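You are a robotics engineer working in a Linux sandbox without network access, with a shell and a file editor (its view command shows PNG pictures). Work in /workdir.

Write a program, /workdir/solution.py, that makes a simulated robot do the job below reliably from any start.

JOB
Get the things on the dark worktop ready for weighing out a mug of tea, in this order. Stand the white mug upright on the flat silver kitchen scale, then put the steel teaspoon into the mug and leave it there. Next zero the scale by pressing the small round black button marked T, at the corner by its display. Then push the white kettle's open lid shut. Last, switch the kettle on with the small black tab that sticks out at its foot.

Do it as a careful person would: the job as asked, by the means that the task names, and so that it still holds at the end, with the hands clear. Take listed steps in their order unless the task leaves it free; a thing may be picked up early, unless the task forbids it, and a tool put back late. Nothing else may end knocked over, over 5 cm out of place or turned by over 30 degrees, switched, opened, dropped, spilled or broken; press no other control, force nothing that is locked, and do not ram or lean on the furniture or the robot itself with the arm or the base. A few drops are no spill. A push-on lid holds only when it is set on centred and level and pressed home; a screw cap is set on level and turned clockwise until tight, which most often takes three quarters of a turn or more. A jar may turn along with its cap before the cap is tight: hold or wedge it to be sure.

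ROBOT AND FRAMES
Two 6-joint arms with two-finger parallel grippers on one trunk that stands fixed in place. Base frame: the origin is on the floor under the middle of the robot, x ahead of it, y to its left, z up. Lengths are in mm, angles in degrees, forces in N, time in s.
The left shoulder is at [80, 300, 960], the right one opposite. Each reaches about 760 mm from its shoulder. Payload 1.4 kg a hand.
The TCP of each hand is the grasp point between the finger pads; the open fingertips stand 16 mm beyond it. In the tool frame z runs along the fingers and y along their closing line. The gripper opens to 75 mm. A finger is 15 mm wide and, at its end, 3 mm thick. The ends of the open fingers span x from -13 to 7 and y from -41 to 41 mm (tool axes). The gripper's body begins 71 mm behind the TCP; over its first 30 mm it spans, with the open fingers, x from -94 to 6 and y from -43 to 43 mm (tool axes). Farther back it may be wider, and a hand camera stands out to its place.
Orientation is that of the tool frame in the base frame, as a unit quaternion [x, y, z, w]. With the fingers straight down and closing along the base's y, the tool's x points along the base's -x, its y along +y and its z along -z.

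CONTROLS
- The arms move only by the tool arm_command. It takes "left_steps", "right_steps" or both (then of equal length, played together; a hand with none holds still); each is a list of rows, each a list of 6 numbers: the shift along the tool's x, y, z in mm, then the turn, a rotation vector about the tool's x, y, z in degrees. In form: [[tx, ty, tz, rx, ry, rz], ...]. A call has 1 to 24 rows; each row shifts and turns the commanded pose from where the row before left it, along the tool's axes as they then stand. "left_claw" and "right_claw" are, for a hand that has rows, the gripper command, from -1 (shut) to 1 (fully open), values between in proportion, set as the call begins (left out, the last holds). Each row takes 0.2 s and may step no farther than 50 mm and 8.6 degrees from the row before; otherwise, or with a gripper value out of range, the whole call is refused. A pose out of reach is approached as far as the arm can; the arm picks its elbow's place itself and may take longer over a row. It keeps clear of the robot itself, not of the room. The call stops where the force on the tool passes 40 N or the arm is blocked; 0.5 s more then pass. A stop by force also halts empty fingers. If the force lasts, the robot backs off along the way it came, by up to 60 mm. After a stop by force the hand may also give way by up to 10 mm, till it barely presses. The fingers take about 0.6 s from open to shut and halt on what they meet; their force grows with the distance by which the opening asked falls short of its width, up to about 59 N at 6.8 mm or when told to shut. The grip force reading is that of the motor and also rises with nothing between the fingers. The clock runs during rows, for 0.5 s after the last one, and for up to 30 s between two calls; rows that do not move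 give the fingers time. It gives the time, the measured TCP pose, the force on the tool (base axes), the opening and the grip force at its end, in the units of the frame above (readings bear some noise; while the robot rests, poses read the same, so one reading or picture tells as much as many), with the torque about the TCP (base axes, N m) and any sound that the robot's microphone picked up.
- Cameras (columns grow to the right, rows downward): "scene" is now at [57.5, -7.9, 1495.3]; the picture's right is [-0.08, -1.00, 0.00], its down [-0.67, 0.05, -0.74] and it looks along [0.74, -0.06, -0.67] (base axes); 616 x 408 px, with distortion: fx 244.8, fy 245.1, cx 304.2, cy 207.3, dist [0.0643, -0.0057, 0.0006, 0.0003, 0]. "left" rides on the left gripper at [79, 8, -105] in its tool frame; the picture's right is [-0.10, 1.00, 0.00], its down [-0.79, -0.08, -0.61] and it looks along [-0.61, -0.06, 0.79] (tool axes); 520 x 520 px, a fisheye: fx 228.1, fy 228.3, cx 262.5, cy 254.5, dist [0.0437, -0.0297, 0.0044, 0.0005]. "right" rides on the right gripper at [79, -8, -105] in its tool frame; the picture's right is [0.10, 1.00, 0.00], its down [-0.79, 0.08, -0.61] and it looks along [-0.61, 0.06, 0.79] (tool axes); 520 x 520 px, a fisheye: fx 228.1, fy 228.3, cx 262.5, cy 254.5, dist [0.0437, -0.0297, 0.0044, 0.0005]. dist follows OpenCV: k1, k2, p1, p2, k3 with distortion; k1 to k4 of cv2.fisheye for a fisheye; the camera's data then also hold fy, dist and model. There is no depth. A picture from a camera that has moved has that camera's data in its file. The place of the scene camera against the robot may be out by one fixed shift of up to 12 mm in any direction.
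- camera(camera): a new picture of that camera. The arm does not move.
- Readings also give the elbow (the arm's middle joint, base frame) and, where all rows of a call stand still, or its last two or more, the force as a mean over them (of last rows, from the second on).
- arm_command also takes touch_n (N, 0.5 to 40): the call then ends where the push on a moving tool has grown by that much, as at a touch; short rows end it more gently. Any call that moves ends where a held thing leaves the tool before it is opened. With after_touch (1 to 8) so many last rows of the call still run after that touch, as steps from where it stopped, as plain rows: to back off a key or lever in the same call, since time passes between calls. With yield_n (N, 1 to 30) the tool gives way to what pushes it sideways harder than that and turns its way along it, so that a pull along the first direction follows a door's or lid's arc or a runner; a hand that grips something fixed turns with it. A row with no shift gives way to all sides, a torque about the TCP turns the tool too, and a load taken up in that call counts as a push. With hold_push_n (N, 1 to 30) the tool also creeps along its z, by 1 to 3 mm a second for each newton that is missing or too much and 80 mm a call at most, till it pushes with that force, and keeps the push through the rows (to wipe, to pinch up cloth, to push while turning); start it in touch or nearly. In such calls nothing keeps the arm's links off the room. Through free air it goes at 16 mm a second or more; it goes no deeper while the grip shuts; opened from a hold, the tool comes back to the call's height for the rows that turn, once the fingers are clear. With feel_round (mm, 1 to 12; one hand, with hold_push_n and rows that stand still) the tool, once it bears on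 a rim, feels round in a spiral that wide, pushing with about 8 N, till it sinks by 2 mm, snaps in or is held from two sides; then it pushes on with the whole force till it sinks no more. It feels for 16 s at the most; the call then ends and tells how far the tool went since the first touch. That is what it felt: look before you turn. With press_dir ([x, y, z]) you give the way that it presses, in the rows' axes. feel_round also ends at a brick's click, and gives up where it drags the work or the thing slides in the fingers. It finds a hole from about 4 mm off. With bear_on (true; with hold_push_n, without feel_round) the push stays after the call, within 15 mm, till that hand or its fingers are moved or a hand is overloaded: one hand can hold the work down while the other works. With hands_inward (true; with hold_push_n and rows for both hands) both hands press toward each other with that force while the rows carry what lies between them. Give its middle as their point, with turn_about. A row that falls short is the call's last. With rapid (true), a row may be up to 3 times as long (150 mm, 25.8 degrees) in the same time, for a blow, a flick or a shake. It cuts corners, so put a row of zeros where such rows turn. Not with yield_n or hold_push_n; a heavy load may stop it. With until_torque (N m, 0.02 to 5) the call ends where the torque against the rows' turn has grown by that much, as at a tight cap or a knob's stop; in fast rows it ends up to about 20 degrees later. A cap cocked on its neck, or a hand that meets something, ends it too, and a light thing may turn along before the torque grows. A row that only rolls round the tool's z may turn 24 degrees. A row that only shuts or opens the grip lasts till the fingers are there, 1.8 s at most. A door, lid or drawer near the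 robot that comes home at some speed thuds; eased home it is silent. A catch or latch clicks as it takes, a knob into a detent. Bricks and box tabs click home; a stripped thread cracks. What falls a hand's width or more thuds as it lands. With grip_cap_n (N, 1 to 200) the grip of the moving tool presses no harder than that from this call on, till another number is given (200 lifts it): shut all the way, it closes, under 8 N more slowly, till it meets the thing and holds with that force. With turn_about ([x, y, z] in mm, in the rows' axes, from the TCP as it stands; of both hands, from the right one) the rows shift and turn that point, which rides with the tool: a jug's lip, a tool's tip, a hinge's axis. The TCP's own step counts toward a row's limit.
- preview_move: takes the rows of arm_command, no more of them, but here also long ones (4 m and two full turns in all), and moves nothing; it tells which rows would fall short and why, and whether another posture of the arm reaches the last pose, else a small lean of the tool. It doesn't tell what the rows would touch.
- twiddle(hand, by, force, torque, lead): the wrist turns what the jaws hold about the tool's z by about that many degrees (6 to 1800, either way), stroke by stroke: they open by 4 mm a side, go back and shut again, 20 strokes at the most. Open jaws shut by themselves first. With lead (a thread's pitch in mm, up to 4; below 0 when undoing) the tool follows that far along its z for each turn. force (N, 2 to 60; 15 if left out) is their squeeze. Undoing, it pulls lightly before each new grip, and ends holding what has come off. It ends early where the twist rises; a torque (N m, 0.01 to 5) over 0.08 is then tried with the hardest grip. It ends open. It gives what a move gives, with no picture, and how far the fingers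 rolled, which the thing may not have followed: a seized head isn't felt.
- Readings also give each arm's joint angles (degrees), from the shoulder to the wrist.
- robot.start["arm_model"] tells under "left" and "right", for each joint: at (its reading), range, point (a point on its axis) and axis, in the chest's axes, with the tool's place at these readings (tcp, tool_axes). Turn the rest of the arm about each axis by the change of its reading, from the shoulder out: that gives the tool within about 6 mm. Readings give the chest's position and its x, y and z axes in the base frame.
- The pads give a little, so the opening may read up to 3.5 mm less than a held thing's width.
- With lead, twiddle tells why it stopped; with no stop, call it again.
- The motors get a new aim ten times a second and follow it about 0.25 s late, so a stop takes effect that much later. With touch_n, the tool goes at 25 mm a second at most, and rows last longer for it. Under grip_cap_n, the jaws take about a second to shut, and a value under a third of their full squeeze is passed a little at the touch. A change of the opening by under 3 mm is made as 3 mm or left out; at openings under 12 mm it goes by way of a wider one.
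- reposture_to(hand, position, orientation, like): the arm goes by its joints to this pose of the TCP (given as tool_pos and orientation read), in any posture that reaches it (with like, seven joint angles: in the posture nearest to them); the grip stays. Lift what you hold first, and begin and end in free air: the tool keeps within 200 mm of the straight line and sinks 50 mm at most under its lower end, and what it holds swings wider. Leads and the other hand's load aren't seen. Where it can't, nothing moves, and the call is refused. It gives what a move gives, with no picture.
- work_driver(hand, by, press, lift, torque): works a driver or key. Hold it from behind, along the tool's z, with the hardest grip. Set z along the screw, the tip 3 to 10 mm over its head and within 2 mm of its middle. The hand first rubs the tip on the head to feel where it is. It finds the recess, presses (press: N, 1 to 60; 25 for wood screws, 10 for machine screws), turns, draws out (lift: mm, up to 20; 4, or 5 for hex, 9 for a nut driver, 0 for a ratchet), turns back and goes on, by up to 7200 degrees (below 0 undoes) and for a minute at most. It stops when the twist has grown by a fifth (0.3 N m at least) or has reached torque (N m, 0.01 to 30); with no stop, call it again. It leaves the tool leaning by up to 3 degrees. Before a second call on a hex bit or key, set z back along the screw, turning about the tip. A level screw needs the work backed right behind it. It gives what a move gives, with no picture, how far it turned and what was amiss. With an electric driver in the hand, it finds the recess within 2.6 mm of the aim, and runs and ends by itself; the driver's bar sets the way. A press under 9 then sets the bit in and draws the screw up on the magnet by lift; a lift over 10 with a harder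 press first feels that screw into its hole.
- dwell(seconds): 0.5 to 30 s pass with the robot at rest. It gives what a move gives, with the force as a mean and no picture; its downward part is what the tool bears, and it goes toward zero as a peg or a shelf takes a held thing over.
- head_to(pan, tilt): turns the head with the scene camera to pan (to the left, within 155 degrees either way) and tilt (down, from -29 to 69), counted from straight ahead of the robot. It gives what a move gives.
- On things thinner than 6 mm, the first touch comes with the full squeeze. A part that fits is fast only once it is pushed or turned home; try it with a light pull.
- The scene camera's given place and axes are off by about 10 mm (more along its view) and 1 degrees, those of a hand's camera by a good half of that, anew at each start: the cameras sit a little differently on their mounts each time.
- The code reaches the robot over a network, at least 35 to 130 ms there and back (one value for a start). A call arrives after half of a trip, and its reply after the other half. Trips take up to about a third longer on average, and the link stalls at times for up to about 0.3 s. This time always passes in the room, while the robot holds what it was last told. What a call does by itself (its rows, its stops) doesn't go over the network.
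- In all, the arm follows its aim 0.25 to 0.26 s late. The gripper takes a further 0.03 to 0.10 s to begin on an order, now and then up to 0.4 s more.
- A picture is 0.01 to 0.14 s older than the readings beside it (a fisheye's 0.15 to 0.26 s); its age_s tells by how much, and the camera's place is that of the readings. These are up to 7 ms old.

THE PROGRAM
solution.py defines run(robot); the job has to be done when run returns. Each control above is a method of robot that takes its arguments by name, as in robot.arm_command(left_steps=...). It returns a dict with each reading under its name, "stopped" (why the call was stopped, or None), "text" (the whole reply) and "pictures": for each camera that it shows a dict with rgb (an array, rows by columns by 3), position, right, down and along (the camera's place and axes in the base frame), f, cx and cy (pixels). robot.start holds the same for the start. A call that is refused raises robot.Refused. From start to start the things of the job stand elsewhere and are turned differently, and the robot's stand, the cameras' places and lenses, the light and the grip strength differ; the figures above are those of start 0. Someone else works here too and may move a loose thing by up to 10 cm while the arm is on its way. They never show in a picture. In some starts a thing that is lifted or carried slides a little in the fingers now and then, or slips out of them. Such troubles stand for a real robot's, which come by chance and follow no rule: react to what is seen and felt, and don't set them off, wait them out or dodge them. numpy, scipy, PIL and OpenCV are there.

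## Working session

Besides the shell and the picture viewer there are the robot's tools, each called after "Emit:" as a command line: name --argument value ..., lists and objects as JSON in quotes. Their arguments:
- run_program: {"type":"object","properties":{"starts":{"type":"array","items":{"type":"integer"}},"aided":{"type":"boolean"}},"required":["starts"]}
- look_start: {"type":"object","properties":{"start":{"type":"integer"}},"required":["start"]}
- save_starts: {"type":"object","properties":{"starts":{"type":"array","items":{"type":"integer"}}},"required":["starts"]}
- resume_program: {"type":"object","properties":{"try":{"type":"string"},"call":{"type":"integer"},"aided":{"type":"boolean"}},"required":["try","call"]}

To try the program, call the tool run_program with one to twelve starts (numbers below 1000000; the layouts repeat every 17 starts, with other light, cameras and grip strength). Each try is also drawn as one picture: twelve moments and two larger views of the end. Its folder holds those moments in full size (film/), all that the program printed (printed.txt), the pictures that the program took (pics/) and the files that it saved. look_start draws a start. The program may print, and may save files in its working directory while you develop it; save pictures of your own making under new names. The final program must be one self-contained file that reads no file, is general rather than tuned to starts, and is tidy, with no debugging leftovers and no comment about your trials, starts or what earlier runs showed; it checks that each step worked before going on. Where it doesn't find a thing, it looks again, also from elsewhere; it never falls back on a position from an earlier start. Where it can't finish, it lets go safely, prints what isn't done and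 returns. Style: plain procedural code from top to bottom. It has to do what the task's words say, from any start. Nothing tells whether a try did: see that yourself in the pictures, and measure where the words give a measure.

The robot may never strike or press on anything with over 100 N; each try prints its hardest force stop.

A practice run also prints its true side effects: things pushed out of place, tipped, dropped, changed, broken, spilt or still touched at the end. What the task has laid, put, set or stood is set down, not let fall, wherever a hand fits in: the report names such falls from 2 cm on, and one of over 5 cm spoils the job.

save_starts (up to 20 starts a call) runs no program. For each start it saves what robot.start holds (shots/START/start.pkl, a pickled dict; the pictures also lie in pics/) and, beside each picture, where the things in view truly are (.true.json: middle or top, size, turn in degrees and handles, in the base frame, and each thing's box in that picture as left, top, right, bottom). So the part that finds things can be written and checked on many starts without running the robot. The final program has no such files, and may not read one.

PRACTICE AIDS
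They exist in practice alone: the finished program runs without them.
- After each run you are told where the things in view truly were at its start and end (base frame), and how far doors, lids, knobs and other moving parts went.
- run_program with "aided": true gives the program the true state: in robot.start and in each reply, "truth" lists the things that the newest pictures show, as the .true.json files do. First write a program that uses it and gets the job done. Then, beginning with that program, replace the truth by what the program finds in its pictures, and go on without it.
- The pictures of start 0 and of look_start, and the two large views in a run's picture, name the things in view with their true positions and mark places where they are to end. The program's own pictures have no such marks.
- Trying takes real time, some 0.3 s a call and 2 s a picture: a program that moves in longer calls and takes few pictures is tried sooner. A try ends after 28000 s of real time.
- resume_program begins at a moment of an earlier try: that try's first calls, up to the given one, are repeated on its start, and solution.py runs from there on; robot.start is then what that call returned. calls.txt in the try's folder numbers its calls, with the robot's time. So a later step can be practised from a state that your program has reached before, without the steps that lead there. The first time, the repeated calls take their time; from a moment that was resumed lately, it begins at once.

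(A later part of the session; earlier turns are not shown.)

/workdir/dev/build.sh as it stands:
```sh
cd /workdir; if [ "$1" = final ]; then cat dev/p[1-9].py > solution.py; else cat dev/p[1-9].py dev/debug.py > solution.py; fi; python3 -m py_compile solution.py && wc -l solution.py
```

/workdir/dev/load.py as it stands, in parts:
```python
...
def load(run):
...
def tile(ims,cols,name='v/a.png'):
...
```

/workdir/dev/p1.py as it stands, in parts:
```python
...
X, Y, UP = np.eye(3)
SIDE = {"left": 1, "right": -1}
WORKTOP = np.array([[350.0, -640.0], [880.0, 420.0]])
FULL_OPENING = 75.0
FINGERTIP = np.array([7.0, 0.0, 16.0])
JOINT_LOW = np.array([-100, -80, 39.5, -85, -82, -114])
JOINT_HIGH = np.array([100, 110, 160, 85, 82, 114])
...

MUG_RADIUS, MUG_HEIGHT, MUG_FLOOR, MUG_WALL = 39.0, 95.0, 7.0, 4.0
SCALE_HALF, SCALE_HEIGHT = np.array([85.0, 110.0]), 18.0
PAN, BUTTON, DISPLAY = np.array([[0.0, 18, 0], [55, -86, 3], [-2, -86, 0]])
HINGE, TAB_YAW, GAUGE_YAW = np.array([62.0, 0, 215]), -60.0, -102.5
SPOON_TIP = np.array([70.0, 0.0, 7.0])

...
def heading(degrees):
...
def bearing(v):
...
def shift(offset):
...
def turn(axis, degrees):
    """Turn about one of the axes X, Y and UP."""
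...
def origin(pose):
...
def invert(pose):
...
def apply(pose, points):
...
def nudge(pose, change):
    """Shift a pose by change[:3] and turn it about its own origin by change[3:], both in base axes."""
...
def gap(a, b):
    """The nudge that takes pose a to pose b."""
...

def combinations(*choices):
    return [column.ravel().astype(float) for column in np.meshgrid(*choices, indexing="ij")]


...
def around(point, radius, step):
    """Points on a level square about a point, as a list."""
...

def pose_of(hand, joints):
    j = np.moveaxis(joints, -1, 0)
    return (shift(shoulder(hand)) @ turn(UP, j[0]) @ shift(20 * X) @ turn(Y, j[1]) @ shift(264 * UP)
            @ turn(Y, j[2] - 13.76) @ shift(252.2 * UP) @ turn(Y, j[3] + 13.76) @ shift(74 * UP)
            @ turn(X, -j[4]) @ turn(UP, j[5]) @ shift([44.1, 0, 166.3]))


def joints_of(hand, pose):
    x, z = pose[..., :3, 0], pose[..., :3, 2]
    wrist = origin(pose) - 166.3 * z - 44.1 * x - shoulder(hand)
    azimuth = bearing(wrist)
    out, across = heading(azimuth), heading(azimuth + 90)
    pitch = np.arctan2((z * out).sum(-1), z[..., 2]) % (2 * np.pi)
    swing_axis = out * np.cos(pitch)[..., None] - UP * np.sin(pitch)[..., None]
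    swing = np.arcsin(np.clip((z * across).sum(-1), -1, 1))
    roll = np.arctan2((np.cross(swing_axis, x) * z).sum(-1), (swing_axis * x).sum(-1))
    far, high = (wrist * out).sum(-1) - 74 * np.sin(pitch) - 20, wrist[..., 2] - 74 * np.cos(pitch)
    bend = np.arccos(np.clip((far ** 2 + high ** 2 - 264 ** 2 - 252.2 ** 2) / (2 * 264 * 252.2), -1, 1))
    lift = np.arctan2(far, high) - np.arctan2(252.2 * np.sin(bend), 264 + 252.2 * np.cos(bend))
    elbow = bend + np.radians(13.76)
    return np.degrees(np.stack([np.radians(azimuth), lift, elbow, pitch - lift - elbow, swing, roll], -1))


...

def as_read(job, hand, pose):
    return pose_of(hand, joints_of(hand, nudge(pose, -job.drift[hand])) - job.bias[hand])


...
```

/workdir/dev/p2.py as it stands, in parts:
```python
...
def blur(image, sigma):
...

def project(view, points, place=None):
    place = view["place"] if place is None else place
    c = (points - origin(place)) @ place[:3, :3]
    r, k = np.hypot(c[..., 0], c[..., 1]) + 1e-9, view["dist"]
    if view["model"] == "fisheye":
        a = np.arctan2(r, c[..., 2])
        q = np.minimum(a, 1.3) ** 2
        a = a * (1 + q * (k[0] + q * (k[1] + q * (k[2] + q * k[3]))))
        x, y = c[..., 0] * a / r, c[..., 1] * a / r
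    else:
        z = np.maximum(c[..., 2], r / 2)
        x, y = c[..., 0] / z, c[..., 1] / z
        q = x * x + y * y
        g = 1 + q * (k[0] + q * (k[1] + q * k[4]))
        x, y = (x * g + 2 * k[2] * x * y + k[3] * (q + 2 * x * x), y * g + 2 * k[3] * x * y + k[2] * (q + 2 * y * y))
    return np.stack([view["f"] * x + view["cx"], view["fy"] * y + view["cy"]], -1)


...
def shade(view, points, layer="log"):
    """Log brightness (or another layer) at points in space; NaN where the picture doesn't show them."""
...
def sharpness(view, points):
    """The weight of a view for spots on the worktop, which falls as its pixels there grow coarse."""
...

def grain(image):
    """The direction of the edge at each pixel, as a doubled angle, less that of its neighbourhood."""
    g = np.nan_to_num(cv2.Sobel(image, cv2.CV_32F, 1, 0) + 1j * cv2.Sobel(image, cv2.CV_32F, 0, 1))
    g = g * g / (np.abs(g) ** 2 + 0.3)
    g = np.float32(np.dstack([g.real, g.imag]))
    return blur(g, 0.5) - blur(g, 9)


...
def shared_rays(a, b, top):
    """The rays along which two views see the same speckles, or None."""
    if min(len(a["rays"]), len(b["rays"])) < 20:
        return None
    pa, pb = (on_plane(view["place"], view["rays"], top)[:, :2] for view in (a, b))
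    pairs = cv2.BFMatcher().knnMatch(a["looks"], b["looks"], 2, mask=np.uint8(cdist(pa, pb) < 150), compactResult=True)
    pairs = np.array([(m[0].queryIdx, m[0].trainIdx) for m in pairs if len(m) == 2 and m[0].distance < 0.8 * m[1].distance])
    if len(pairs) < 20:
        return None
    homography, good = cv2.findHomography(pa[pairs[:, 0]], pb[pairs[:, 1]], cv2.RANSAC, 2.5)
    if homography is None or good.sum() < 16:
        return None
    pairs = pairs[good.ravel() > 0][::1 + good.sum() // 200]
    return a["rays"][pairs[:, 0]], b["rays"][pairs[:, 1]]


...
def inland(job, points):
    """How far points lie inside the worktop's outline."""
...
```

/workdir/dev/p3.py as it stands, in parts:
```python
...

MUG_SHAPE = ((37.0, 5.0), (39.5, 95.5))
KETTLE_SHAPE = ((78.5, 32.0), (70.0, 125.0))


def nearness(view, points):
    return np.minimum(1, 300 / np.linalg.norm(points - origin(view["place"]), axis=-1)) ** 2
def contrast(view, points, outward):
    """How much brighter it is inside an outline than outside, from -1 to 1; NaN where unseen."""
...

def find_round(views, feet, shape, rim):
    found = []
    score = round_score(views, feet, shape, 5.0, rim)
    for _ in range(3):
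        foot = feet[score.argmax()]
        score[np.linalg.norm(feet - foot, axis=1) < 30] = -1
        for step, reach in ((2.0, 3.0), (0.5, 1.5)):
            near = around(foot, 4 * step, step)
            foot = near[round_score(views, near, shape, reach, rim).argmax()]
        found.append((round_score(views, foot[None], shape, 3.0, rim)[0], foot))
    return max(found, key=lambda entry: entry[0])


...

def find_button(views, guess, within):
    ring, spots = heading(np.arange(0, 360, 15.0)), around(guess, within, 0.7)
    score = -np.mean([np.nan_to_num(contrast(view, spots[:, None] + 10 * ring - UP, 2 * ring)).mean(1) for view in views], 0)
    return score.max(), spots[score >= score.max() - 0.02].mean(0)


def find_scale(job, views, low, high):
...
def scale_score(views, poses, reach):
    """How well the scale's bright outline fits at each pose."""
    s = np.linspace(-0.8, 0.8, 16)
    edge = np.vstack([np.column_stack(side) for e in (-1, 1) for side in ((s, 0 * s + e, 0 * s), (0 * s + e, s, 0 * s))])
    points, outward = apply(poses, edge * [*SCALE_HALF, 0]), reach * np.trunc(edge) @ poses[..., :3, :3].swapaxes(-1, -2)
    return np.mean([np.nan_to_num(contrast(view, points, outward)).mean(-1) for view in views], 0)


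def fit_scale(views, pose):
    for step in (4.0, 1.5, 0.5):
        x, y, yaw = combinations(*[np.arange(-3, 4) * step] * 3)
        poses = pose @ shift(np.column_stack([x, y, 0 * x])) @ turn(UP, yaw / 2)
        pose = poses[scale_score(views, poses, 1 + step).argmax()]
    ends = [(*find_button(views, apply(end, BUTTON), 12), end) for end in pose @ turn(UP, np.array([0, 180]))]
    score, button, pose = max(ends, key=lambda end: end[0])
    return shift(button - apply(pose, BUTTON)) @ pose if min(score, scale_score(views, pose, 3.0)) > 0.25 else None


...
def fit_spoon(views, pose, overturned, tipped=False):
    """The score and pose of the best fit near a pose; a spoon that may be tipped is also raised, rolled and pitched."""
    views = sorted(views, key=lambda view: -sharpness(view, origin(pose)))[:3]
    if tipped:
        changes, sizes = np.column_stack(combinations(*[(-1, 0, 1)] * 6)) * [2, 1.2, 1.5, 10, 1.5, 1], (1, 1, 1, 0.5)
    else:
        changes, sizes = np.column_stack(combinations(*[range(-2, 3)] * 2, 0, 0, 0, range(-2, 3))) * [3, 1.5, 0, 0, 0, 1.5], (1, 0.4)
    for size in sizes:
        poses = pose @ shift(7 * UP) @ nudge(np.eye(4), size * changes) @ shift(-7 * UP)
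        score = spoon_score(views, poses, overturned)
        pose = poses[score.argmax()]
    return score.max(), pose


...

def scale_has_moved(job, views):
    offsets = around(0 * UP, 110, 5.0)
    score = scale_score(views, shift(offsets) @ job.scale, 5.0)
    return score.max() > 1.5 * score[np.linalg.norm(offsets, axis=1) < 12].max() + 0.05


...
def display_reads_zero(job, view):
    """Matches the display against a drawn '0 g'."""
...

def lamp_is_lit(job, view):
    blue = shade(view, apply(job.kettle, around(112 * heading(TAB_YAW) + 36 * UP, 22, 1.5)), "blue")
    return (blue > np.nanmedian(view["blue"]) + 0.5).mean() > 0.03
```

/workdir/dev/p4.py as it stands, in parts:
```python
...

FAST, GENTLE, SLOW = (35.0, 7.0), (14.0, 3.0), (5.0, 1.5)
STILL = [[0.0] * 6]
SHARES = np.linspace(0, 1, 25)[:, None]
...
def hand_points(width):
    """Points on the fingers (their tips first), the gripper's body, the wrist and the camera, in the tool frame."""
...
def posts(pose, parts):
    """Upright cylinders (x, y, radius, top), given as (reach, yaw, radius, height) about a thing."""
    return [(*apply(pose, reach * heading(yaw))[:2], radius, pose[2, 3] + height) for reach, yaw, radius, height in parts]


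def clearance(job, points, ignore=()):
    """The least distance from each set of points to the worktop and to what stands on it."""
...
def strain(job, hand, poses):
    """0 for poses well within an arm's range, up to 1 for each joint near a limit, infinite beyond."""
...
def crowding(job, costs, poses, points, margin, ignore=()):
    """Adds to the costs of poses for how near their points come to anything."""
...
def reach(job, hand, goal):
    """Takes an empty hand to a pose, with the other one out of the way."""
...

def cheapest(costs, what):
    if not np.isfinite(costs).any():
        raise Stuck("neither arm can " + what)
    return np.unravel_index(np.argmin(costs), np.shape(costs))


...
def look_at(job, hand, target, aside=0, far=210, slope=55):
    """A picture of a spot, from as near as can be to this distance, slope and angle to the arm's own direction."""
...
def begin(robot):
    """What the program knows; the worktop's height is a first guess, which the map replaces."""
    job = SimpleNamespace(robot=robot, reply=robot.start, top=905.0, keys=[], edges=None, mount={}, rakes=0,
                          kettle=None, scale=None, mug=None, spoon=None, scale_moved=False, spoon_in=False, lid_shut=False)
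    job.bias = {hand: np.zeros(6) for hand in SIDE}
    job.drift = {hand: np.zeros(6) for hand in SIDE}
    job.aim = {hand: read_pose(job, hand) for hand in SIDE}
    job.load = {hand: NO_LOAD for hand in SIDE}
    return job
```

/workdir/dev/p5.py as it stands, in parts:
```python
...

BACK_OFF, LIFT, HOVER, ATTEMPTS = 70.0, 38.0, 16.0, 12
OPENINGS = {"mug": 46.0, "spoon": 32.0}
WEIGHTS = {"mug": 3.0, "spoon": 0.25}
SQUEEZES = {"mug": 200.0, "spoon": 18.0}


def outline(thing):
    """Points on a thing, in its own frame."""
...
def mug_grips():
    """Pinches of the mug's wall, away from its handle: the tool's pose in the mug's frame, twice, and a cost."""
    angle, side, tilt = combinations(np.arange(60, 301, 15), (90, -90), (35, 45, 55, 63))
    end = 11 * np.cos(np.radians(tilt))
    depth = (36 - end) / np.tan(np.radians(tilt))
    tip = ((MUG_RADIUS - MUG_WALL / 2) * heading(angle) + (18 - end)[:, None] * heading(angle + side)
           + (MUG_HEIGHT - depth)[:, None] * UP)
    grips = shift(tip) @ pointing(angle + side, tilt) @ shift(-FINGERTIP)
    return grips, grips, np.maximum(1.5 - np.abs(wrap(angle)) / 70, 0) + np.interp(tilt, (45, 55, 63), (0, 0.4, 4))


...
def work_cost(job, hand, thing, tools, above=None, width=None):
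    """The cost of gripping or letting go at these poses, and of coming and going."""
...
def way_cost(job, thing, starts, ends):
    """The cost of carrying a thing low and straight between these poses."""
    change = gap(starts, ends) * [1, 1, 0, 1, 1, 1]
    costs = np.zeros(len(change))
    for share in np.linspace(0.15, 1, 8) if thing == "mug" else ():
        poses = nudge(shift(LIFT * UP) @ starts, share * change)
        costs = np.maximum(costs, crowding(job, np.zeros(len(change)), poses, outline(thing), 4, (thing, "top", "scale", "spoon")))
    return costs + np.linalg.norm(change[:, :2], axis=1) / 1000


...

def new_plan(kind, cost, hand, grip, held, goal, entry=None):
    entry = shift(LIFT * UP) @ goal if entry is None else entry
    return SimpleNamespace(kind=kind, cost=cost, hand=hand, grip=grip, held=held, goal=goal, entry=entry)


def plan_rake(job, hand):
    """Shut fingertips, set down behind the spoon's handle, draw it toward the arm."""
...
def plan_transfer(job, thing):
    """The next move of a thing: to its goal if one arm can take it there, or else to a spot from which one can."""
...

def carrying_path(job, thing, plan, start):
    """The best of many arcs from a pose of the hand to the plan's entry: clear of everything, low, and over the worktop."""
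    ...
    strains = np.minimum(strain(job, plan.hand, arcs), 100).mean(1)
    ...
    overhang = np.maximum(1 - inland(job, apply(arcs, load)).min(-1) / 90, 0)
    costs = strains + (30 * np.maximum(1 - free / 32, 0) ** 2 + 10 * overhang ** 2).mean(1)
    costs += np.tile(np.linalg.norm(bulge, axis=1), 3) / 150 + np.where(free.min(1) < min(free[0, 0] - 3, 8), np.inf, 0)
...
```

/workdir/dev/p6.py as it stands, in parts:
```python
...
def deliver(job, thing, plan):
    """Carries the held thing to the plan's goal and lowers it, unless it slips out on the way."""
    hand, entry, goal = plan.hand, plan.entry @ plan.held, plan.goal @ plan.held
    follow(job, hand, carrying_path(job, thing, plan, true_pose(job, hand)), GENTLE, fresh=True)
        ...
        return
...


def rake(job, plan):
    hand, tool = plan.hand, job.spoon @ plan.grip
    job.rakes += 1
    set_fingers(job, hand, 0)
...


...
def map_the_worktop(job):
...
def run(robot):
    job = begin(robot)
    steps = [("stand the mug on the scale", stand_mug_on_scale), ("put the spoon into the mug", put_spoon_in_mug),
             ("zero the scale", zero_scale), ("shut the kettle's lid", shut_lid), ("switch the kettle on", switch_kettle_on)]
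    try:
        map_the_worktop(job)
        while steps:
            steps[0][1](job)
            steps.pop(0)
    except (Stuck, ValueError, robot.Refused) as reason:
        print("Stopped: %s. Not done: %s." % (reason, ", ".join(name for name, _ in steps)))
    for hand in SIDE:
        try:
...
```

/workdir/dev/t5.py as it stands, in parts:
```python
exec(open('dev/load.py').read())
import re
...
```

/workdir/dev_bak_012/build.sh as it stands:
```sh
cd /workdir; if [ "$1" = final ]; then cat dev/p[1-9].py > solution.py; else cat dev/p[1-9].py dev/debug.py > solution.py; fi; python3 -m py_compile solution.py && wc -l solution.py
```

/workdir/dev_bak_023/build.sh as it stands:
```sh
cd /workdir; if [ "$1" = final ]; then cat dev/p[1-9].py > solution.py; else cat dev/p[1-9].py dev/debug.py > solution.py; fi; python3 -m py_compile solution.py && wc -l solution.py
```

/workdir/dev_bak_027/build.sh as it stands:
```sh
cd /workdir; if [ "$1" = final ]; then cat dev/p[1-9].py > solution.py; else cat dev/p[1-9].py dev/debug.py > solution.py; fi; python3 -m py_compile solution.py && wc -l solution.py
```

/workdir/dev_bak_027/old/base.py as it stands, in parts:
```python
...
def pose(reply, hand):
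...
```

```bash
cd /workdir && cat > dev/t2.py <<'EOF'
exec(open('dev/load.py').read())
src=open('dev/p5.py').read(); src=src[src.index('def carrying_path'):]
for r in sorted(glob.glob('runs/027_*')):
    job,V,T=pickle.load(open(f'{r}/data.pkl','rb')); job.spoon_in=job.lid_shut=False; job.rakes=0
    for k,x in V[7]['state'].items(): setattr(job,k,x)
    plan=plan_transfer(job,'mug'); start=shift(LIFT*UP)@job.mug@plan.grip
    out=[]
    for room in (32,26,22):
        exec(src.replace('free / 32','free / %d'%room))
        path=carrying_path(job,'mug',plan,start); m=path@invert(plan.held)
        pts=apply(m,outline('mug'))
        out.append('z%3.0f/%3.0f free %2.0f hand %2.0f inl %3.0f'%((origin(m)[:,2]-job.top).max(),(origin(m)[:,2]-job.top).mean(),clearance(job,pts,('mug',)).min(),clearance(job,apply(path,hand_points(10)),('mug',)).min(),inland(job,pts).min()))
    print(r[5:],plan.kind[0],' | '.join(out))
EOF
python3 dev/t2.py
```

```text
027_start110 f z 56/ 47 free 29 hand 63 inl  14 | z 56/ 47 free 22 hand 42 inl  14 | z 56/ 47 free 17 hand 38 inl  14
027_start111 f z 78/ 66 free 21 hand 59 inl  10 | z 78/ 66 free 21 hand 59 inl  10 | z 56/ 47 free 14 hand 58 inl  10
027_start112 f z 61/ 55 free 29 hand 81 inl  62 | z 56/ 47 free 21 hand 75 inl  63 | z 56/ 47 free 21 hand 75 inl  63
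027_start113 h z 51/ 46 free 20 hand 72 inl  13 | z 68/ 57 free 20 hand 51 inl  13 | z 68/ 57 free 20 hand 51 inl  13
027_start114 h z 38/ 38 free 25 hand 69 inl  28 | z 50/ 46 free 24 hand 71 inl  28 | z 38/ 38 free 20 hand 61 inl  28
027_start115 f z 56/ 47 free 17 hand 39 inl  77 | z 56/ 47 free 17 hand 39 inl  77 | z 56/ 47 free 17 hand 39 inl  77
027_start116 h z 51/ 46 free 28 hand 86 inl  34 | z 51/ 46 free 20 hand 72 inl  34 | z 51/ 46 free 20 hand 72 inl  34
027_start117 f z 61/ 55 free 26 hand 51 inl  15 | z 56/ 47 free 22 hand 70 inl  15 | z 56/ 47 free 22 hand 70 inl  15
027_start118 f z 61/ 55 free 32 hand 84 inl  -5 | z 56/ 47 free 25 hand 77 inl  -5 | z 56/ 47 free 25 hand 77 inl  -5
027_start119 h z 93/ 73 free 38 hand 68 inl -20 | z 68/ 57 free 21 hand 61 inl -20 | z 68/ 57 free 21 hand 61 inl -20
027_start120 h z 50/ 46 free 29 hand 73 inl   1 | z 50/ 46 free 26 hand 72 inl   1 | z 50/ 46 free 26 hand 72 inl   1
027_start72 h z 68/ 57 free 29 hand 83 inl  24 | z 50/ 46 free 22 hand 76 inl  24 | z 50/ 46 free 22 hand 76 inl  24
```

```bash
cd /workdir && python3 - <<'EOF'
p='dev/p5.py'; s=open(p).read()
s=s.replace("""    costs = strains + (30 * np.maximum(1 - free / 32, 0) ** 2 + 10 * overhang ** 2).mean(1)""","""    costs = strains + (30 * np.maximum(1 - free / BERTHS[thing], 0) ** 2 + 10 * overhang ** 2).mean(1)""")
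s=s.replace("""SQUEEZES = {"mug": 200.0, "spoon": 18.0}
""","""SQUEEZES = {"mug": 200.0, "spoon": 18.0}
BERTHS = {"mug": 26.0, "spoon": 32.0}
""")
s=s.replace('(thing, "top", "scale", "spoon")','(thing, "top", "spoon")')
open(p,'w').write(s)
EOF
sh dev/build.sh final; awk 'length>120 {print FILENAME": "FNR": "length}' dev/p[1-9].py | wc -l;  awk 'length>120 {print FILENAME":"FNR":"$0}' dev/p[1-9].py; python3 -m pyflakes solution.py 2>&1 | head
```

```text
1389 solution.py
35
dev/p2.py:124:    pairs = np.array([(m[0].queryIdx, m[0].trainIdx) for m in pairs if len(m) == 2 and m[0].distance < 0.8 * m[1].distance])
dev/p2.py:222:            job.drift[hand] = gap(pose_of(hand, view["joints"] + job.bias[hand]), view["place"] @ invert(job.mount[hand]))
dev/p3.py:38:        angles = bearing(to)[:, None] + np.hstack([edge + 0 * side, -edge + 0 * side, edge * arc] + [180 + edge * arc, edge * arc] * rim)
dev/p3.py:93:    """The kettle's pose, with its x toward the handle, which shows roughly, and the water gauge finely, how it is turned."""
dev/p3.py:96:    handle = np.array([[85, 196], [100, 196], [115, 190]] + [[127, z] for z in range(175, 80, -15)] + [[115, 62], [100, 58]])
dev/p3.py:112:    score = -np.mean([np.nan_to_num(contrast(view, spots[:, None] + 10 * ring - UP, 2 * ring)).mean(1) for view in views], 0)
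dev/p3.py:131:    return fit_scale(sorted(views, key=lambda view: -sharpness(view, np.array([x, y, z])))[:3], shift([x, y, z]) @ turn(UP, yaw))
dev/p3.py:137:    edge = np.vstack([np.column_stack(side) for e in (-1, 1) for side in ((s, 0 * s + e, 0 * s), (0 * s + e, s, 0 * s))])
dev/p3.py:138:    points, outward = apply(poses, edge * [*SCALE_HALF, 0]), reach * np.trunc(edge) @ poses[..., :3, :3].swapaxes(-1, -2)
dev/p3.py:171:        cues = np.array([*edges, np.tanh((on - np.maximum(one, other)) / 0.5), np.tanh(np.abs(np.gradient(on, axis=1)) / 0.15),
dev/p3.py:194:            total, weight = total + w * np.dstack([blur(grain(image), 0.7), np.tanh(2 * (blur(plain, 0.7) - blur(plain, 4)))]), weight + w
dev/p3.py:218:        changes, sizes = np.column_stack(combinations(*[range(-2, 3)] * 2, 0, 0, 0, range(-2, 3))) * [3, 1.5, 0, 0, 0, 1.5], (1, 0.4)
dev/p3.py:227:    """Scores and level poses, best first, of the spots where the spoon may lie, either way up or across the scale's edge."""
dev/p3.py:261:    yaw, reach, lean, askew = combinations(np.arange(0, 360, 3), (26, 29, 32, 35), (0.15, 0.3, 0.45, 0.6), np.linspace(-0.3, 0.3, 5))
dev/p3.py:270:        on, beside = (np.array([shade(view, points + side * across) for side in sides]) for sides in ((-1.5, 0, 1.5), (-6, 6)))
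dev/p4.py:23:    return [(*apply(pose, reach * heading(yaw))[:2], radius, pose[2, 3] + height) for reach, yaw, radius, height in parts]
dev/p4.py:30:        standing += posts(job.kettle, [(0, 0, 92, 30), (0, 0, 80, 218), (112, 0, 25, 205), (85, 180, 25, 218), (112, TAB_YAW, 18, 44)])
dev/p4.py:74:    effort = np.maximum(np.linalg.norm(steps[:, :3], axis=1) / speed[0], np.linalg.norm(steps[:, 3:], axis=1) / speed[1])
dev/p4.py:79:    at = np.interp(np.r_[0, np.cumsum(np.tile(pace, calls))] * effort[-1] / pace.sum() / calls, effort, np.arange(len(path)))
dev/p4.py:219:                          kettle=None, scale=None, mug=None, spoon=None, scale_moved=False, spoon_in=False, lid_shut=False)
dev/p5.py:33:    """Pinches of the spoon's handle: the tool's pose in the spoon's frame before and after they line it up, and a cost."""
dev/p5.py:56:    return shift(origin(job.mug) + low) @ upright, shift(origin(job.mug) + (MUG_HEIGHT + 20) * UP) @ upright, (lean / 18) ** 2
dev/p5.py:64:    costs[possible] += (strain(job, hand, above[possible]) + strain(job, hand, tools[possible] @ shift(-BACK_OFF * UP))) / 2
dev/p5.py:76:        costs = np.maximum(costs, crowding(job, np.zeros(len(change)), poses, outline(thing), 4, (thing, "top", "spoon")))
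dev/p5.py:97:    along, behind, swing, tilt = combinations(np.arange(-60, 50, 6), (14, 9, 4), (0, 15, -15, 30, -30), (30, 38, 44, 49, 53))
dev/p5.py:103:    costs += sum(work_cost(job, hand, "spoon", poses, shift(HOVER * UP) @ poses, 0) for poses in (tools, pull @ tools)) / 3
dev/p5.py:119:        finish = (goal_cost + work_cost(job, hand, thing, goals @ holds[:, None], entries @ holds[:, None]))[hold.ravel()]
dev/p5.py:138:    """The best of many arcs from a pose of the hand to the plan's entry: clear of everything, low, and over the worktop."""
dev/p5.py:140:    changes = np.array([SHARES ** [1, 1, 1, pace, pace, pace] * gap(start, plan.entry @ plan.held) for pace in (1, 0.6, 1.6)])
dev/p5.py:141:    arcs = shift(2 * SHARES * (1 - SHARES) * bulge[:, None]) @ nudge(start, changes.reshape(-1, 6)).reshape(3, 1, -1, 4, 4)
dev/p6.py:38:        return job.spoon if any(fit_spoon([view], job.spoon, overturned)[0] > 0.7 for overturned in (False, True)) else None
dev/p6.py:72:    """Grips the thing and lifts it a little; tells whether it sits well in the hand, and puts it back if it has slid."""
dev/p6.py:224:            if any(display_reads_zero(job, look_at(job, hand, apply(job.scale, DISPLAY), aside, 170)) for aside in (0, -35)):
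dev/p6.py:243:        tips = apply(job.kettle @ shift(HINGE) @ turn(Y, np.r_[107, np.linspace(85, 0, 18)]), np.array([-68, 30 * side, 14]))
dev/p6.py:304:             ("zero the scale", zero_scale), ("shut the kettle's lid", shut_lid), ("switch the kettle on", switch_kettle_on)]
python3.13: No module named pyflakes
```

```bash
cd /workdir && cp solution.py /tmp/before.py && cat > /tmp/tidy.py <<'EOF'
def edit(p, pairs):
    s=open(p).read()
    for a,b in pairs:
        assert s.count(a)==1,(p,s.count(a),a)
        s=s.replace(a,b)
    open(p,'w').write(s)

edit('dev/p1.py',[
('''WORKTOP = np.array([[350.0, -640.0], [880.0, 420.0]])
FULL_OPENING = 75.0
FINGERTIP = np.array([7.0, 0.0, 16.0])
''','''WORKTOP = np.array([[350.0, -640.0], [880.0, 420.0]])  # the corners of the area that is searched

# The robot.
FULL_OPENING = 75.0
FINGERTIP = np.array([7.0, 0.0, 16.0])  # in the tool frame
'''),
('''MUG_RADIUS, MUG_HEIGHT, MUG_FLOOR, MUG_WALL = 39.0, 95.0, 7.0, 4.0
SCALE_HALF, SCALE_HEIGHT = np.array([85.0, 110.0]), 18.0
PAN, BUTTON, DISPLAY = np.array([[0.0, 18, 0], [55, -86, 3], [-2, -86, 0]])
HINGE, TAB_YAW, GAUGE_YAW = np.array([62.0, 0, 215]), -60.0, -102.5
''','''# The things, each in its own frame: x points to the mug's and the kettle's handle and to the spoon's bowl.
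MUG_RADIUS, MUG_HEIGHT, MUG_FLOOR, MUG_WALL = 39.0, 95.0, 7.0, 4.0
MUG_SHAPE = ((37.0, 5.0), (39.5, 95.5))  # radius and height at both ends of the white body
KETTLE_SHAPE = ((78.5, 32.0), (70.0, 125.0))
HINGE, TAB_YAW, GAUGE_YAW = np.array([62.0, 0, 215]), -60.0, -102.5
SCALE_HALF, SCALE_HEIGHT = np.array([85.0, 110.0]), 18.0
PAN, BUTTON, DISPLAY = np.array([[0.0, 18, 0], [55, -86, 3], [-2, -86, 0]])
'''),
('''def combinations(*choices):
''','''def combinations(*choices):
    """Every combination of the choices, as one array for each of them."""
'''),
('''def pose_of(hand, joints):
''','''def pose_of(hand, joints):
    """The tool's pose at these joint angles."""
'''),
('''def joints_of(hand, pose):
''','''def joints_of(hand, pose):
    """The joint angles, with the elbow up, that give the tool this pose."""
'''),
('''def as_read(job, hand, pose):
''','''def as_read(job, hand, pose):
    """What the readings would be with the hand truly at this pose."""
'''),
])

edit('dev/p2.py',[
('''def project(view, points, place=None):
''','''def project(view, points, place=None):
    """The columns and rows at which points show in a view."""
'''),
('''    pairs = cv2.BFMatcher().knnMatch(a["looks"], b["looks"], 2, mask=np.uint8(cdist(pa, pb) < 150), compactResult=True)
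    pairs = np.array([(m[0].queryIdx, m[0].trainIdx) for m in pairs if len(m) == 2 and m[0].distance < 0.8 * m[1].distance])
''','''    alike = cv2.BFMatcher().knnMatch(a["looks"], b["looks"], 2, mask=np.uint8(cdist(pa, pb) < 150), compactResult=True)
    clear = [m[0] for m in alike if len(m) == 2 and m[0].distance < 0.8 * m[1].distance]
    pairs = np.array([(m.queryIdx, m.trainIdx) for m in clear])
'''),
('''            job.drift[hand] = gap(pose_of(hand, view["joints"] + job.bias[hand]), view["place"] @ invert(job.mount[hand]))
''','''            seen = view["place"] @ invert(job.mount[hand])
            job.drift[hand] = gap(pose_of(hand, view["joints"] + job.bias[hand]), seen)
'''),
])

edit('dev/p3.py',[
('''MUG_SHAPE = ((37.0, 5.0), (39.5, 95.5))
KETTLE_SHAPE = ((78.5, 32.0), (70.0, 125.0))


''',''),
('''        angles = bearing(to)[:, None] + np.hstack([edge + 0 * side, -edge + 0 * side, edge * arc] + [180 + edge * arc, edge * arc] * rim)
''','''        body, rims = [edge + 0 * side, -edge + 0 * side, edge * arc], [180 + edge * arc, edge * arc]
        angles = bearing(to)[:, None] + np.hstack(body + rims * rim)
'''),
('''def find_round(views, feet, shape, rim):
''','''def find_round(views, feet, shape, rim):
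    """The score and the foot of the best fit of a round body, refined from the three best of these feet."""
'''),
('''    """The kettle's pose, with its x toward the handle, which shows roughly, and the water gauge finely, how it is turned."""
''','''    """The kettle's pose; its handle shows roughly, and its water gauge finely, how it is turned."""
'''),
('''    handle = np.array([[85, 196], [100, 196], [115, 190]] + [[127, z] for z in range(175, 80, -15)] + [[115, 62], [100, 58]])
''','''    upright = [[127, z] for z in range(175, 80, -15)]
    handle = np.array([[85, 196], [100, 196], [115, 190], *upright, [115, 62], [100, 58]])
'''),
('''def find_button(views, guess, within):
    ring, spots = heading(np.arange(0, 360, 15.0)), around(guess, within, 0.7)
    score = -np.mean([np.nan_to_num(contrast(view, spots[:, None] + 10 * ring - UP, 2 * ring)).mean(1) for view in views], 0)
''','''def find_button(views, guess, within):
    """The score and the middle of the best fit of the round black button."""
    ring, spots = heading(np.arange(0, 360, 15.0)), around(guess, within, 0.7)
    rims = spots[:, None] + 10 * ring - UP
    score = -np.mean([np.nan_to_num(contrast(view, rims, 2 * ring)).mean(1) for view in views], 0)
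'''),
('''    return fit_scale(sorted(views, key=lambda view: -sharpness(view, np.array([x, y, z])))[:3], shift([x, y, z]) @ turn(UP, yaw))
''','''    return fit_scale(sharpest(views, np.array([x, y, z])), shift([x, y, z]) @ turn(UP, yaw))
'''),
('''    s = np.linspace(-0.8, 0.8, 16)
    edge = np.vstack([np.column_stack(side) for e in (-1, 1) for side in ((s, 0 * s + e, 0 * s), (0 * s + e, s, 0 * s))])
    points, outward = apply(poses, edge * [*SCALE_HALF, 0]), reach * np.trunc(edge) @ poses[..., :3, :3].swapaxes(-1, -2)
''','''    along = np.linspace(-0.8, 0.8, 16)[:, None]
    edge = np.vstack([along * way + sign * out for sign in (-1, 1) for way, out in ((X, Y), (Y, X))])
    points = apply(poses, edge * [*SCALE_HALF, 0])
    outward = reach * np.trunc(edge) @ poses[..., :3, :3].swapaxes(-1, -2)
'''),
('''def fit_scale(views, pose):
''','''def fit_scale(views, pose):
    """Refines a rough pose of the scale, whose button tells which way round it stands."""
'''),
('''        cues = np.array([*edges, np.tanh((on - np.maximum(one, other)) / 0.5), np.tanh(np.abs(np.gradient(on, axis=1)) / 0.15),
                         np.tanh((2 * blue - blue_one - blue_other) / 0.4)])
''','''        cues = np.array([*edges, np.tanh((on - np.maximum(one, other)) / 0.5),
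                         np.tanh(np.abs(np.gradient(on, axis=1)) / 0.15),
                         np.tanh((2 * blue - blue_one - blue_other) / 0.4)])
'''),
('''            total, weight = total + w * np.dstack([blur(grain(image), 0.7), np.tanh(2 * (blur(plain, 0.7) - blur(plain, 4)))]), weight + w
''','''            ridge = np.tanh(2 * (blur(plain, 0.7) - blur(plain, 4)))
            total, weight = total + w * np.dstack([blur(grain(image), 0.7), ridge]), weight + w
'''),
('''    views = sorted(views, key=lambda view: -sharpness(view, origin(pose)))[:3]
    if tipped:
        changes, sizes = np.column_stack(combinations(*[(-1, 0, 1)] * 6)) * [2, 1.2, 1.5, 10, 1.5, 1], (1, 1, 1, 0.5)
    else:
        changes, sizes = np.column_stack(combinations(*[range(-2, 3)] * 2, 0, 0, 0, range(-2, 3))) * [3, 1.5, 0, 0, 0, 1.5], (1, 0.4)
    for size in sizes:
''','''    views, few, more = sharpest(views, origin(pose)), range(-1, 2), range(-2, 3)
    if tipped:
        changes = np.column_stack(combinations(*[few] * 6)) * [2, 1.2, 1.5, 10, 1.5, 1]
    else:
        changes = np.column_stack(combinations(more, more, 0, 0, 0, more)) * [3, 1.5, 0, 0, 0, 1.5]
    for size in (1, 1, 1, 0.5) if tipped else (1, 0.4):
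'''),
('''    """Scores and level poses, best first, of the spots where the spoon may lie, either way up or across the scale's edge."""
''','''    """Scores and level poses, best first, of the spots where the spoon may lie.

    It may lie either way up, on the worktop or across the scale's edge. That edge itself
    looks much like a handle, so a fit that runs along it counts for less.
    """
'''),
('''    yaw, reach, lean, askew = combinations(np.arange(0, 360, 3), (26, 29, 32, 35), (0.15, 0.3, 0.45, 0.6), np.linspace(-0.3, 0.3, 5))
''','''    yaw, reach, lean, askew = combinations(np.arange(0, 360, 3), (26, 29, 32, 35), (0.15, 0.3, 0.45, 0.6),
                                           np.linspace(-0.3, 0.3, 5))
'''),
('''        on, beside = (np.array([shade(view, points + side * across) for side in sides]) for sides in ((-1.5, 0, 1.5), (-6, 6)))
''','''        on = np.array([shade(view, points + side * across) for side in (-1.5, 0, 1.5)])
        beside = np.array([shade(view, points + side * across) for side in (-6, 6)])
'''),
('''def scale_has_moved(job, views):
''','''def scale_has_moved(job, views):
    """Whether the scale's outline fits far better somewhere else than where it was."""
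'''),
('''def lamp_is_lit(job, view):
''','''def lamp_is_lit(job, view):
    """Whether the blue lamp shines at the kettle's switch."""
'''),
])
edit('dev/p2.py',[
('''def grain(image):''','''def sharpest(views, point):
    return sorted(views, key=lambda view: -sharpness(view, point))[:3]


def grain(image):'''),
])

edit('dev/p4.py',[
('''FAST, GENTLE, SLOW = (35.0, 7.0), (14.0, 3.0), (5.0, 1.5)
''','''FAST, GENTLE, SLOW = (35.0, 7.0), (14.0, 3.0), (5.0, 1.5)  # mm and degrees a row
'''),
('''    return [(*apply(pose, reach * heading(yaw))[:2], radius, pose[2, 3] + height) for reach, yaw, radius, height in parts]
''','''    return [(*apply(pose, out * heading(yaw))[:2], radius, pose[2, 3] + height) for out, yaw, radius, height in parts]
'''),
('''given as (reach, yaw, radius, height)''','''given as (distance, yaw, radius, height)'''),
('''        standing += posts(job.kettle, [(0, 0, 92, 30), (0, 0, 80, 218), (112, 0, 25, 205), (85, 180, 25, 218), (112, TAB_YAW, 18, 44)])
''','''        standing += posts(job.kettle, [(0, 0, 92, 30), (0, 0, 80, 218), (112, 0, 25, 205), (85, 180, 25, 218),
                                       (112, TAB_YAW, 18, 44)])
'''),
('''    effort = np.maximum(np.linalg.norm(steps[:, :3], axis=1) / speed[0], np.linalg.norm(steps[:, 3:], axis=1) / speed[1])
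''','''    effort = (np.linalg.norm(steps.reshape(-1, 2, 3), axis=2) / speed).max(1)
'''),
('''    at = np.interp(np.r_[0, np.cumsum(np.tile(pace, calls))] * effort[-1] / pace.sum() / calls, effort, np.arange(len(path)))
''','''    done = np.r_[0, np.cumsum(np.tile(pace, calls))] / pace.sum() / calls
    at = np.interp(done * effort[-1], effort, np.arange(len(path)))
'''),
('''    """What the program knows; the worktop's height is a first guess, which the map replaces."""
    job = SimpleNamespace(robot=robot, reply=robot.start, top=905.0, keys=[], edges=None, mount={}, rakes=0,
                          kettle=None, scale=None, mug=None, spoon=None, scale_moved=False, spoon_in=False, lid_shut=False)
''','''    """What the program knows; the worktop's height is a first guess, which the map replaces."""
    job = SimpleNamespace(robot=robot, reply=robot.start, top=905.0, keys=[], edges=None, mount={},
                          kettle=None, scale=None, mug=None, spoon=None,
                          rakes=0, scale_moved=False, spoon_in=False, lid_shut=False)
'''),
('''def cheapest(costs, what):
''','''def cheapest(costs, what):
    """The index of the least cost; an infinite one means that it can't be done."""
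'''),
])

edit('dev/p5.py',[
('''BACK_OFF, LIFT, HOVER, ATTEMPTS = 70.0, 38.0, 16.0, 12
OPENINGS = {"mug": 46.0, "spoon": 32.0}
WEIGHTS = {"mug": 3.0, "spoon": 0.25}
SQUEEZES = {"mug": 200.0, "spoon": 18.0}
BERTHS = {"mug": 26.0, "spoon": 32.0}
''','''BACK_OFF, LIFT, HOVER, ATTEMPTS = 70.0, 38.0, 16.0, 12
OPENINGS = {"mug": 46.0, "spoon": 32.0}  # of the fingers, as they come and go
WEIGHTS = {"mug": 3.0, "spoon": 0.25}  # N
SQUEEZES = {"mug": 200.0, "spoon": 18.0}  # N, as a cap on the grip
BERTHS = {"mug": 26.0, "spoon": 32.0}  # the room wished for while carrying
'''),
('''    """Pinches of the mug's wall, away from its handle: the tool's pose in the mug's frame, twice, and a cost."""
''','''    """Pinches of the mug's wall, away from its handle: the tool's pose on it as gripped and as held, and a cost."""
'''),
('''    """Pinches of the spoon's handle: the tool's pose in the spoon's frame before and after they line it up, and a cost."""
''','''    """Pinches of the spoon's handle: the tool's pose on it before and after the fingers line it up, and a cost."""
'''),
('''    return shift(origin(job.mug) + low) @ upright, shift(origin(job.mug) + (MUG_HEIGHT + 20) * UP) @ upright, (lean / 18) ** 2
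''','''    high = (MUG_HEIGHT + 20) * UP
    return shift(origin(job.mug) + low) @ upright, shift(origin(job.mug) + high) @ upright, (lean / 18) ** 2
'''),
('''    costs[possible] += (strain(job, hand, above[possible]) + strain(job, hand, tools[possible] @ shift(-BACK_OFF * UP))) / 2
''','''    behind = tools[possible] @ shift(-BACK_OFF * UP)
    costs[possible] += (strain(job, hand, above[possible]) + strain(job, hand, behind)) / 2
'''),
('''    """The cost of carrying a thing low and straight between these poses."""
    change = gap(starts, ends) * [1, 1, 0, 1, 1, 1]
    costs = np.zeros(len(change))
''','''    """The cost of carrying a thing between these poses; the mug should have a low, straight way."""
    change = gap(starts, ends) * [1, 1, 0, 1, 1, 1]
    costs = nothing = np.zeros(len(change))
'''),
('''crowding(job, np.zeros(len(change)), poses,''','''crowding(job, nothing, poses,'''),
('''def new_plan(kind, cost, hand, grip, held, goal, entry=None):
''','''def new_plan(kind, cost, hand, grip, held, goal, entry=None):
    """A move of a thing: "final" to where it belongs, a "hop" to a better spot, or a "rake" into reach.

    grip and held are poses of the tool in the thing's frame; the thing comes down from entry to goal.
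    """
'''),
('''    along, behind, swing, tilt = combinations(np.arange(-60, 50, 6), (14, 9, 4), (0, 15, -15, 30, -30), (30, 38, 44, 49, 53))
''','''    along, behind, swing, tilt = combinations(np.arange(-60, 50, 6), (14, 9, 4), (0, 15, -15, 30, -30),
                                              (30, 38, 44, 49, 53))
'''),
('''    costs += sum(work_cost(job, hand, "spoon", poses, shift(HOVER * UP) @ poses, 0) for poses in (tools, pull @ tools)) / 3
''','''    for poses in (tools, pull @ tools):
        costs += work_cost(job, hand, "spoon", poses, shift(HOVER * UP) @ poses, 0) / 3
'''),
('''        finish = (goal_cost + work_cost(job, hand, thing, goals @ holds[:, None], entries @ holds[:, None]))[hold.ravel()]
''','''        finish = goal_cost + work_cost(job, hand, thing, goals @ holds[:, None], entries @ holds[:, None])[hold.ravel()]
'''),
('''    """The best of many arcs from a pose of the hand to the plan's entry: clear of everything, low, and over the worktop."""
''','''    """The best of many arcs from a pose of the hand to the plan's entry: clear, low, and over the worktop."""
'''),
('''    changes = np.array([SHARES ** [1, 1, 1, pace, pace, pace] * gap(start, plan.entry @ plan.held) for pace in (1, 0.6, 1.6)])
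    arcs = shift(2 * SHARES * (1 - SHARES) * bulge[:, None]) @ nudge(start, changes.reshape(-1, 6)).reshape(3, 1, -1, 4, 4)
    arcs, load = arcs.reshape(-1, len(SHARES), 4, 4), apply(invert(plan.held), outline(thing))
''','''    bulges, change = shift(2 * SHARES * (1 - SHARES) * bulge[:, None]), gap(start, plan.entry @ plan.held)
    arcs = np.vstack([bulges @ nudge(start, SHARES ** [1, 1, 1, pace, pace, pace] * change) for pace in (1, 0.6, 1.6)])
    load = apply(invert(plan.held), outline(thing))
'''),
])

edit('dev/p6.py',[
('''        return job.spoon if any(fit_spoon([view], job.spoon, overturned)[0] > 0.7 for overturned in (False, True)) else None
''','''        score = max(fit_spoon([view], job.spoon, overturned)[0] for overturned in (False, True))
        return job.spoon if score > 0.7 else None
'''),
('''    """Grips the thing and lifts it a little; tells whether it sits well in the hand, and puts it back if it has slid."""
''','''    """Grips the thing and lifts it a little; tells whether it sits well, and puts it back if it has slid."""
'''),
('''    """Carries the held thing to the plan's goal and lowers it, unless it slips out on the way."""
''','''    """Carries the held thing to the plan's goal and lowers it; the mug goes back if the scale has been moved."""
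'''),
('''def rake(job, plan):
''','''def rake(job, plan):
    """Draws the spoon along the worktop with the shut fingertips."""
'''),
('''            if any(display_reads_zero(job, look_at(job, hand, apply(job.scale, DISPLAY), aside, 170)) for aside in (0, -35)):
                return
''','''            for aside in (0, -35):
                if display_reads_zero(job, look_at(job, hand, apply(job.scale, DISPLAY), aside, far=170)):
                    return
'''),
('''        tips = apply(job.kettle @ shift(HINGE) @ turn(Y, np.r_[107, np.linspace(85, 0, 18)]), np.array([-68, 30 * side, 14]))
''','''        lids = job.kettle @ shift(HINGE) @ turn(Y, np.r_[107, np.linspace(85, 0, 18)])
        tips = apply(lids, np.array([-68, 30 * side, 14]))
'''),
('''    steps = [("stand the mug on the scale", stand_mug_on_scale), ("put the spoon into the mug", put_spoon_in_mug),
             ("zero the scale", zero_scale), ("shut the kettle's lid", shut_lid), ("switch the kettle on", switch_kettle_on)]
    try:
        map_the_worktop(job)
        while steps:
            steps[0][1](job)
            steps.pop(0)
    except (Stuck, ValueError, robot.Refused) as reason:
        print("Stopped: %s. Not done: %s." % (reason, ", ".join(name for name, _ in steps)))
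''','''    to_do = {"stand the mug on the scale": stand_mug_on_scale,
             "put the spoon into the mug": put_spoon_in_mug,
             "zero the scale": zero_scale,
             "shut the kettle's lid": shut_lid,
             "switch the kettle on": switch_kettle_on}
    try:
        map_the_worktop(job)
        for name in list(to_do):
            to_do[name](job)
            del to_do[name]
    except (Stuck, robot.Refused, ValueError, cv2.error) as reason:
        print("Stopped: %s. Not done: %s." % (reason, ", ".join(to_do)))
'''),
])
EOF
python3 /tmp/tidy.py && sh dev/build.sh final && awk 'length>120 {print FILENAME":"FNR":"$0}' dev/p[1-9].py
cat > dev/t6.py <<'EOF'
import pickle,glob,numpy as np,sys
def mod(p):
    d={}; exec(open(p).read(),d); return d
A,B=mod('/tmp/before.py'),mod('solution.py')
def flat(x):
    if x is None: return np.zeros(1)
    if hasattr(x,'__dict__'): return np.concatenate([flat(v) for v in (x.cost,x.grip,x.held,x.goal,x.entry)])
    if isinstance(x,(list,tuple)): return np.concatenate([flat(v) for v in x])
    return np.float64(x).ravel()
for r in ('runs/027_start72','runs/027_start119'):
    out=[]
    for M in (A,B):
        job,V,T=pickle.load(open(r+'/data.pkl','rb')); job.spoon_in=job.lid_shut=False; job.rakes=0
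        def revive(v):
            n=M['new_view'](v,v['hand'],v['given']@M['invert'](v['mount']) if v['hand'] else None,v.get('width',75)); n.update(v); return n
        V=[revive(v) for v in V]
        for k,x in V[7]['state'].items(): setattr(job,k,x)
        W=M['WORKTOP']; res={}
        for f in ('find_mug','find_scale','find_kettle','spoon_matches'): res[f]=M[f](job,V[:7],*W)
        for t in ('mug','spoon'):
            p=res[t]=M['plan_transfer'](job,t)
            path=res[t+'path']=M['carrying_path'](job,t,p,M['shift']([0,0,38])@getattr(job,t)@p.grip)
            res[t+'rows']=M['rows_along'](path,M['GENTLE'])
        res['rake']=M['plan_rake'](job,'right'); res['lid']=M['lid_stroke'](job)[1]
        for v in V[:3]: M['find_features'](v,job.top)
        res['rays']=M['shared_rays'](V[1],V[2],job.top)
        vs=[v for v in V if v['tag']=='put_spoon_in_mug' and v['state']['mug'] is not None][-3:]; job.mug=V[-1]['state']['mug']
        res['in']=M['spoon_is_in_mug'](job,vs)
        out.append(res)
    print(r,{k:float(np.nanmax(np.abs(np.nan_to_num(flat(out[0][k]),posinf=0)-np.nan_to_num(flat(out[1][k]),posinf=0)))) for k in out[0]},out[1]['in'])
EOF
python3 dev/t6.py
```

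```text
1437 solution.py
runs/027_start72 {'find_mug': 0.0, 'find_scale': 0.0, 'find_kettle': 0.0, 'spoon_matches': 0.0, 'mug': 0.0, 'mugpath': 0.0, 'mugrows': 2.2737367544323206e-13, 'spoon': 0.0, 'spoonpath': 0.0, 'spoonrows': 0.0, 'rake': 0.0, 'lid': 0.0, 'rays': 0.0, 'in': 0.0} True
runs/027_start119 {'find_mug': 0.0, 'find_scale': 0.0, 'find_kettle': 0.0, 'spoon_matches': 0.0, 'mug': 0.0, 'mugpath': 0.0, 'mugrows': 2.2737367544323206e-13, 'spoon': 0.0, 'spoonpath': 0.0, 'spoonrows': 2.2737367544323206e-13, 'rake': 0.0, 'lid': 0.0, 'rays': 0.0, 'in': 0.0} True
```

```bash
cd /workdir && sh dev/build.sh && rm -rf dev_bak_028 && cp -r dev dev_bak_028
```

```text
1511 solution.py
```

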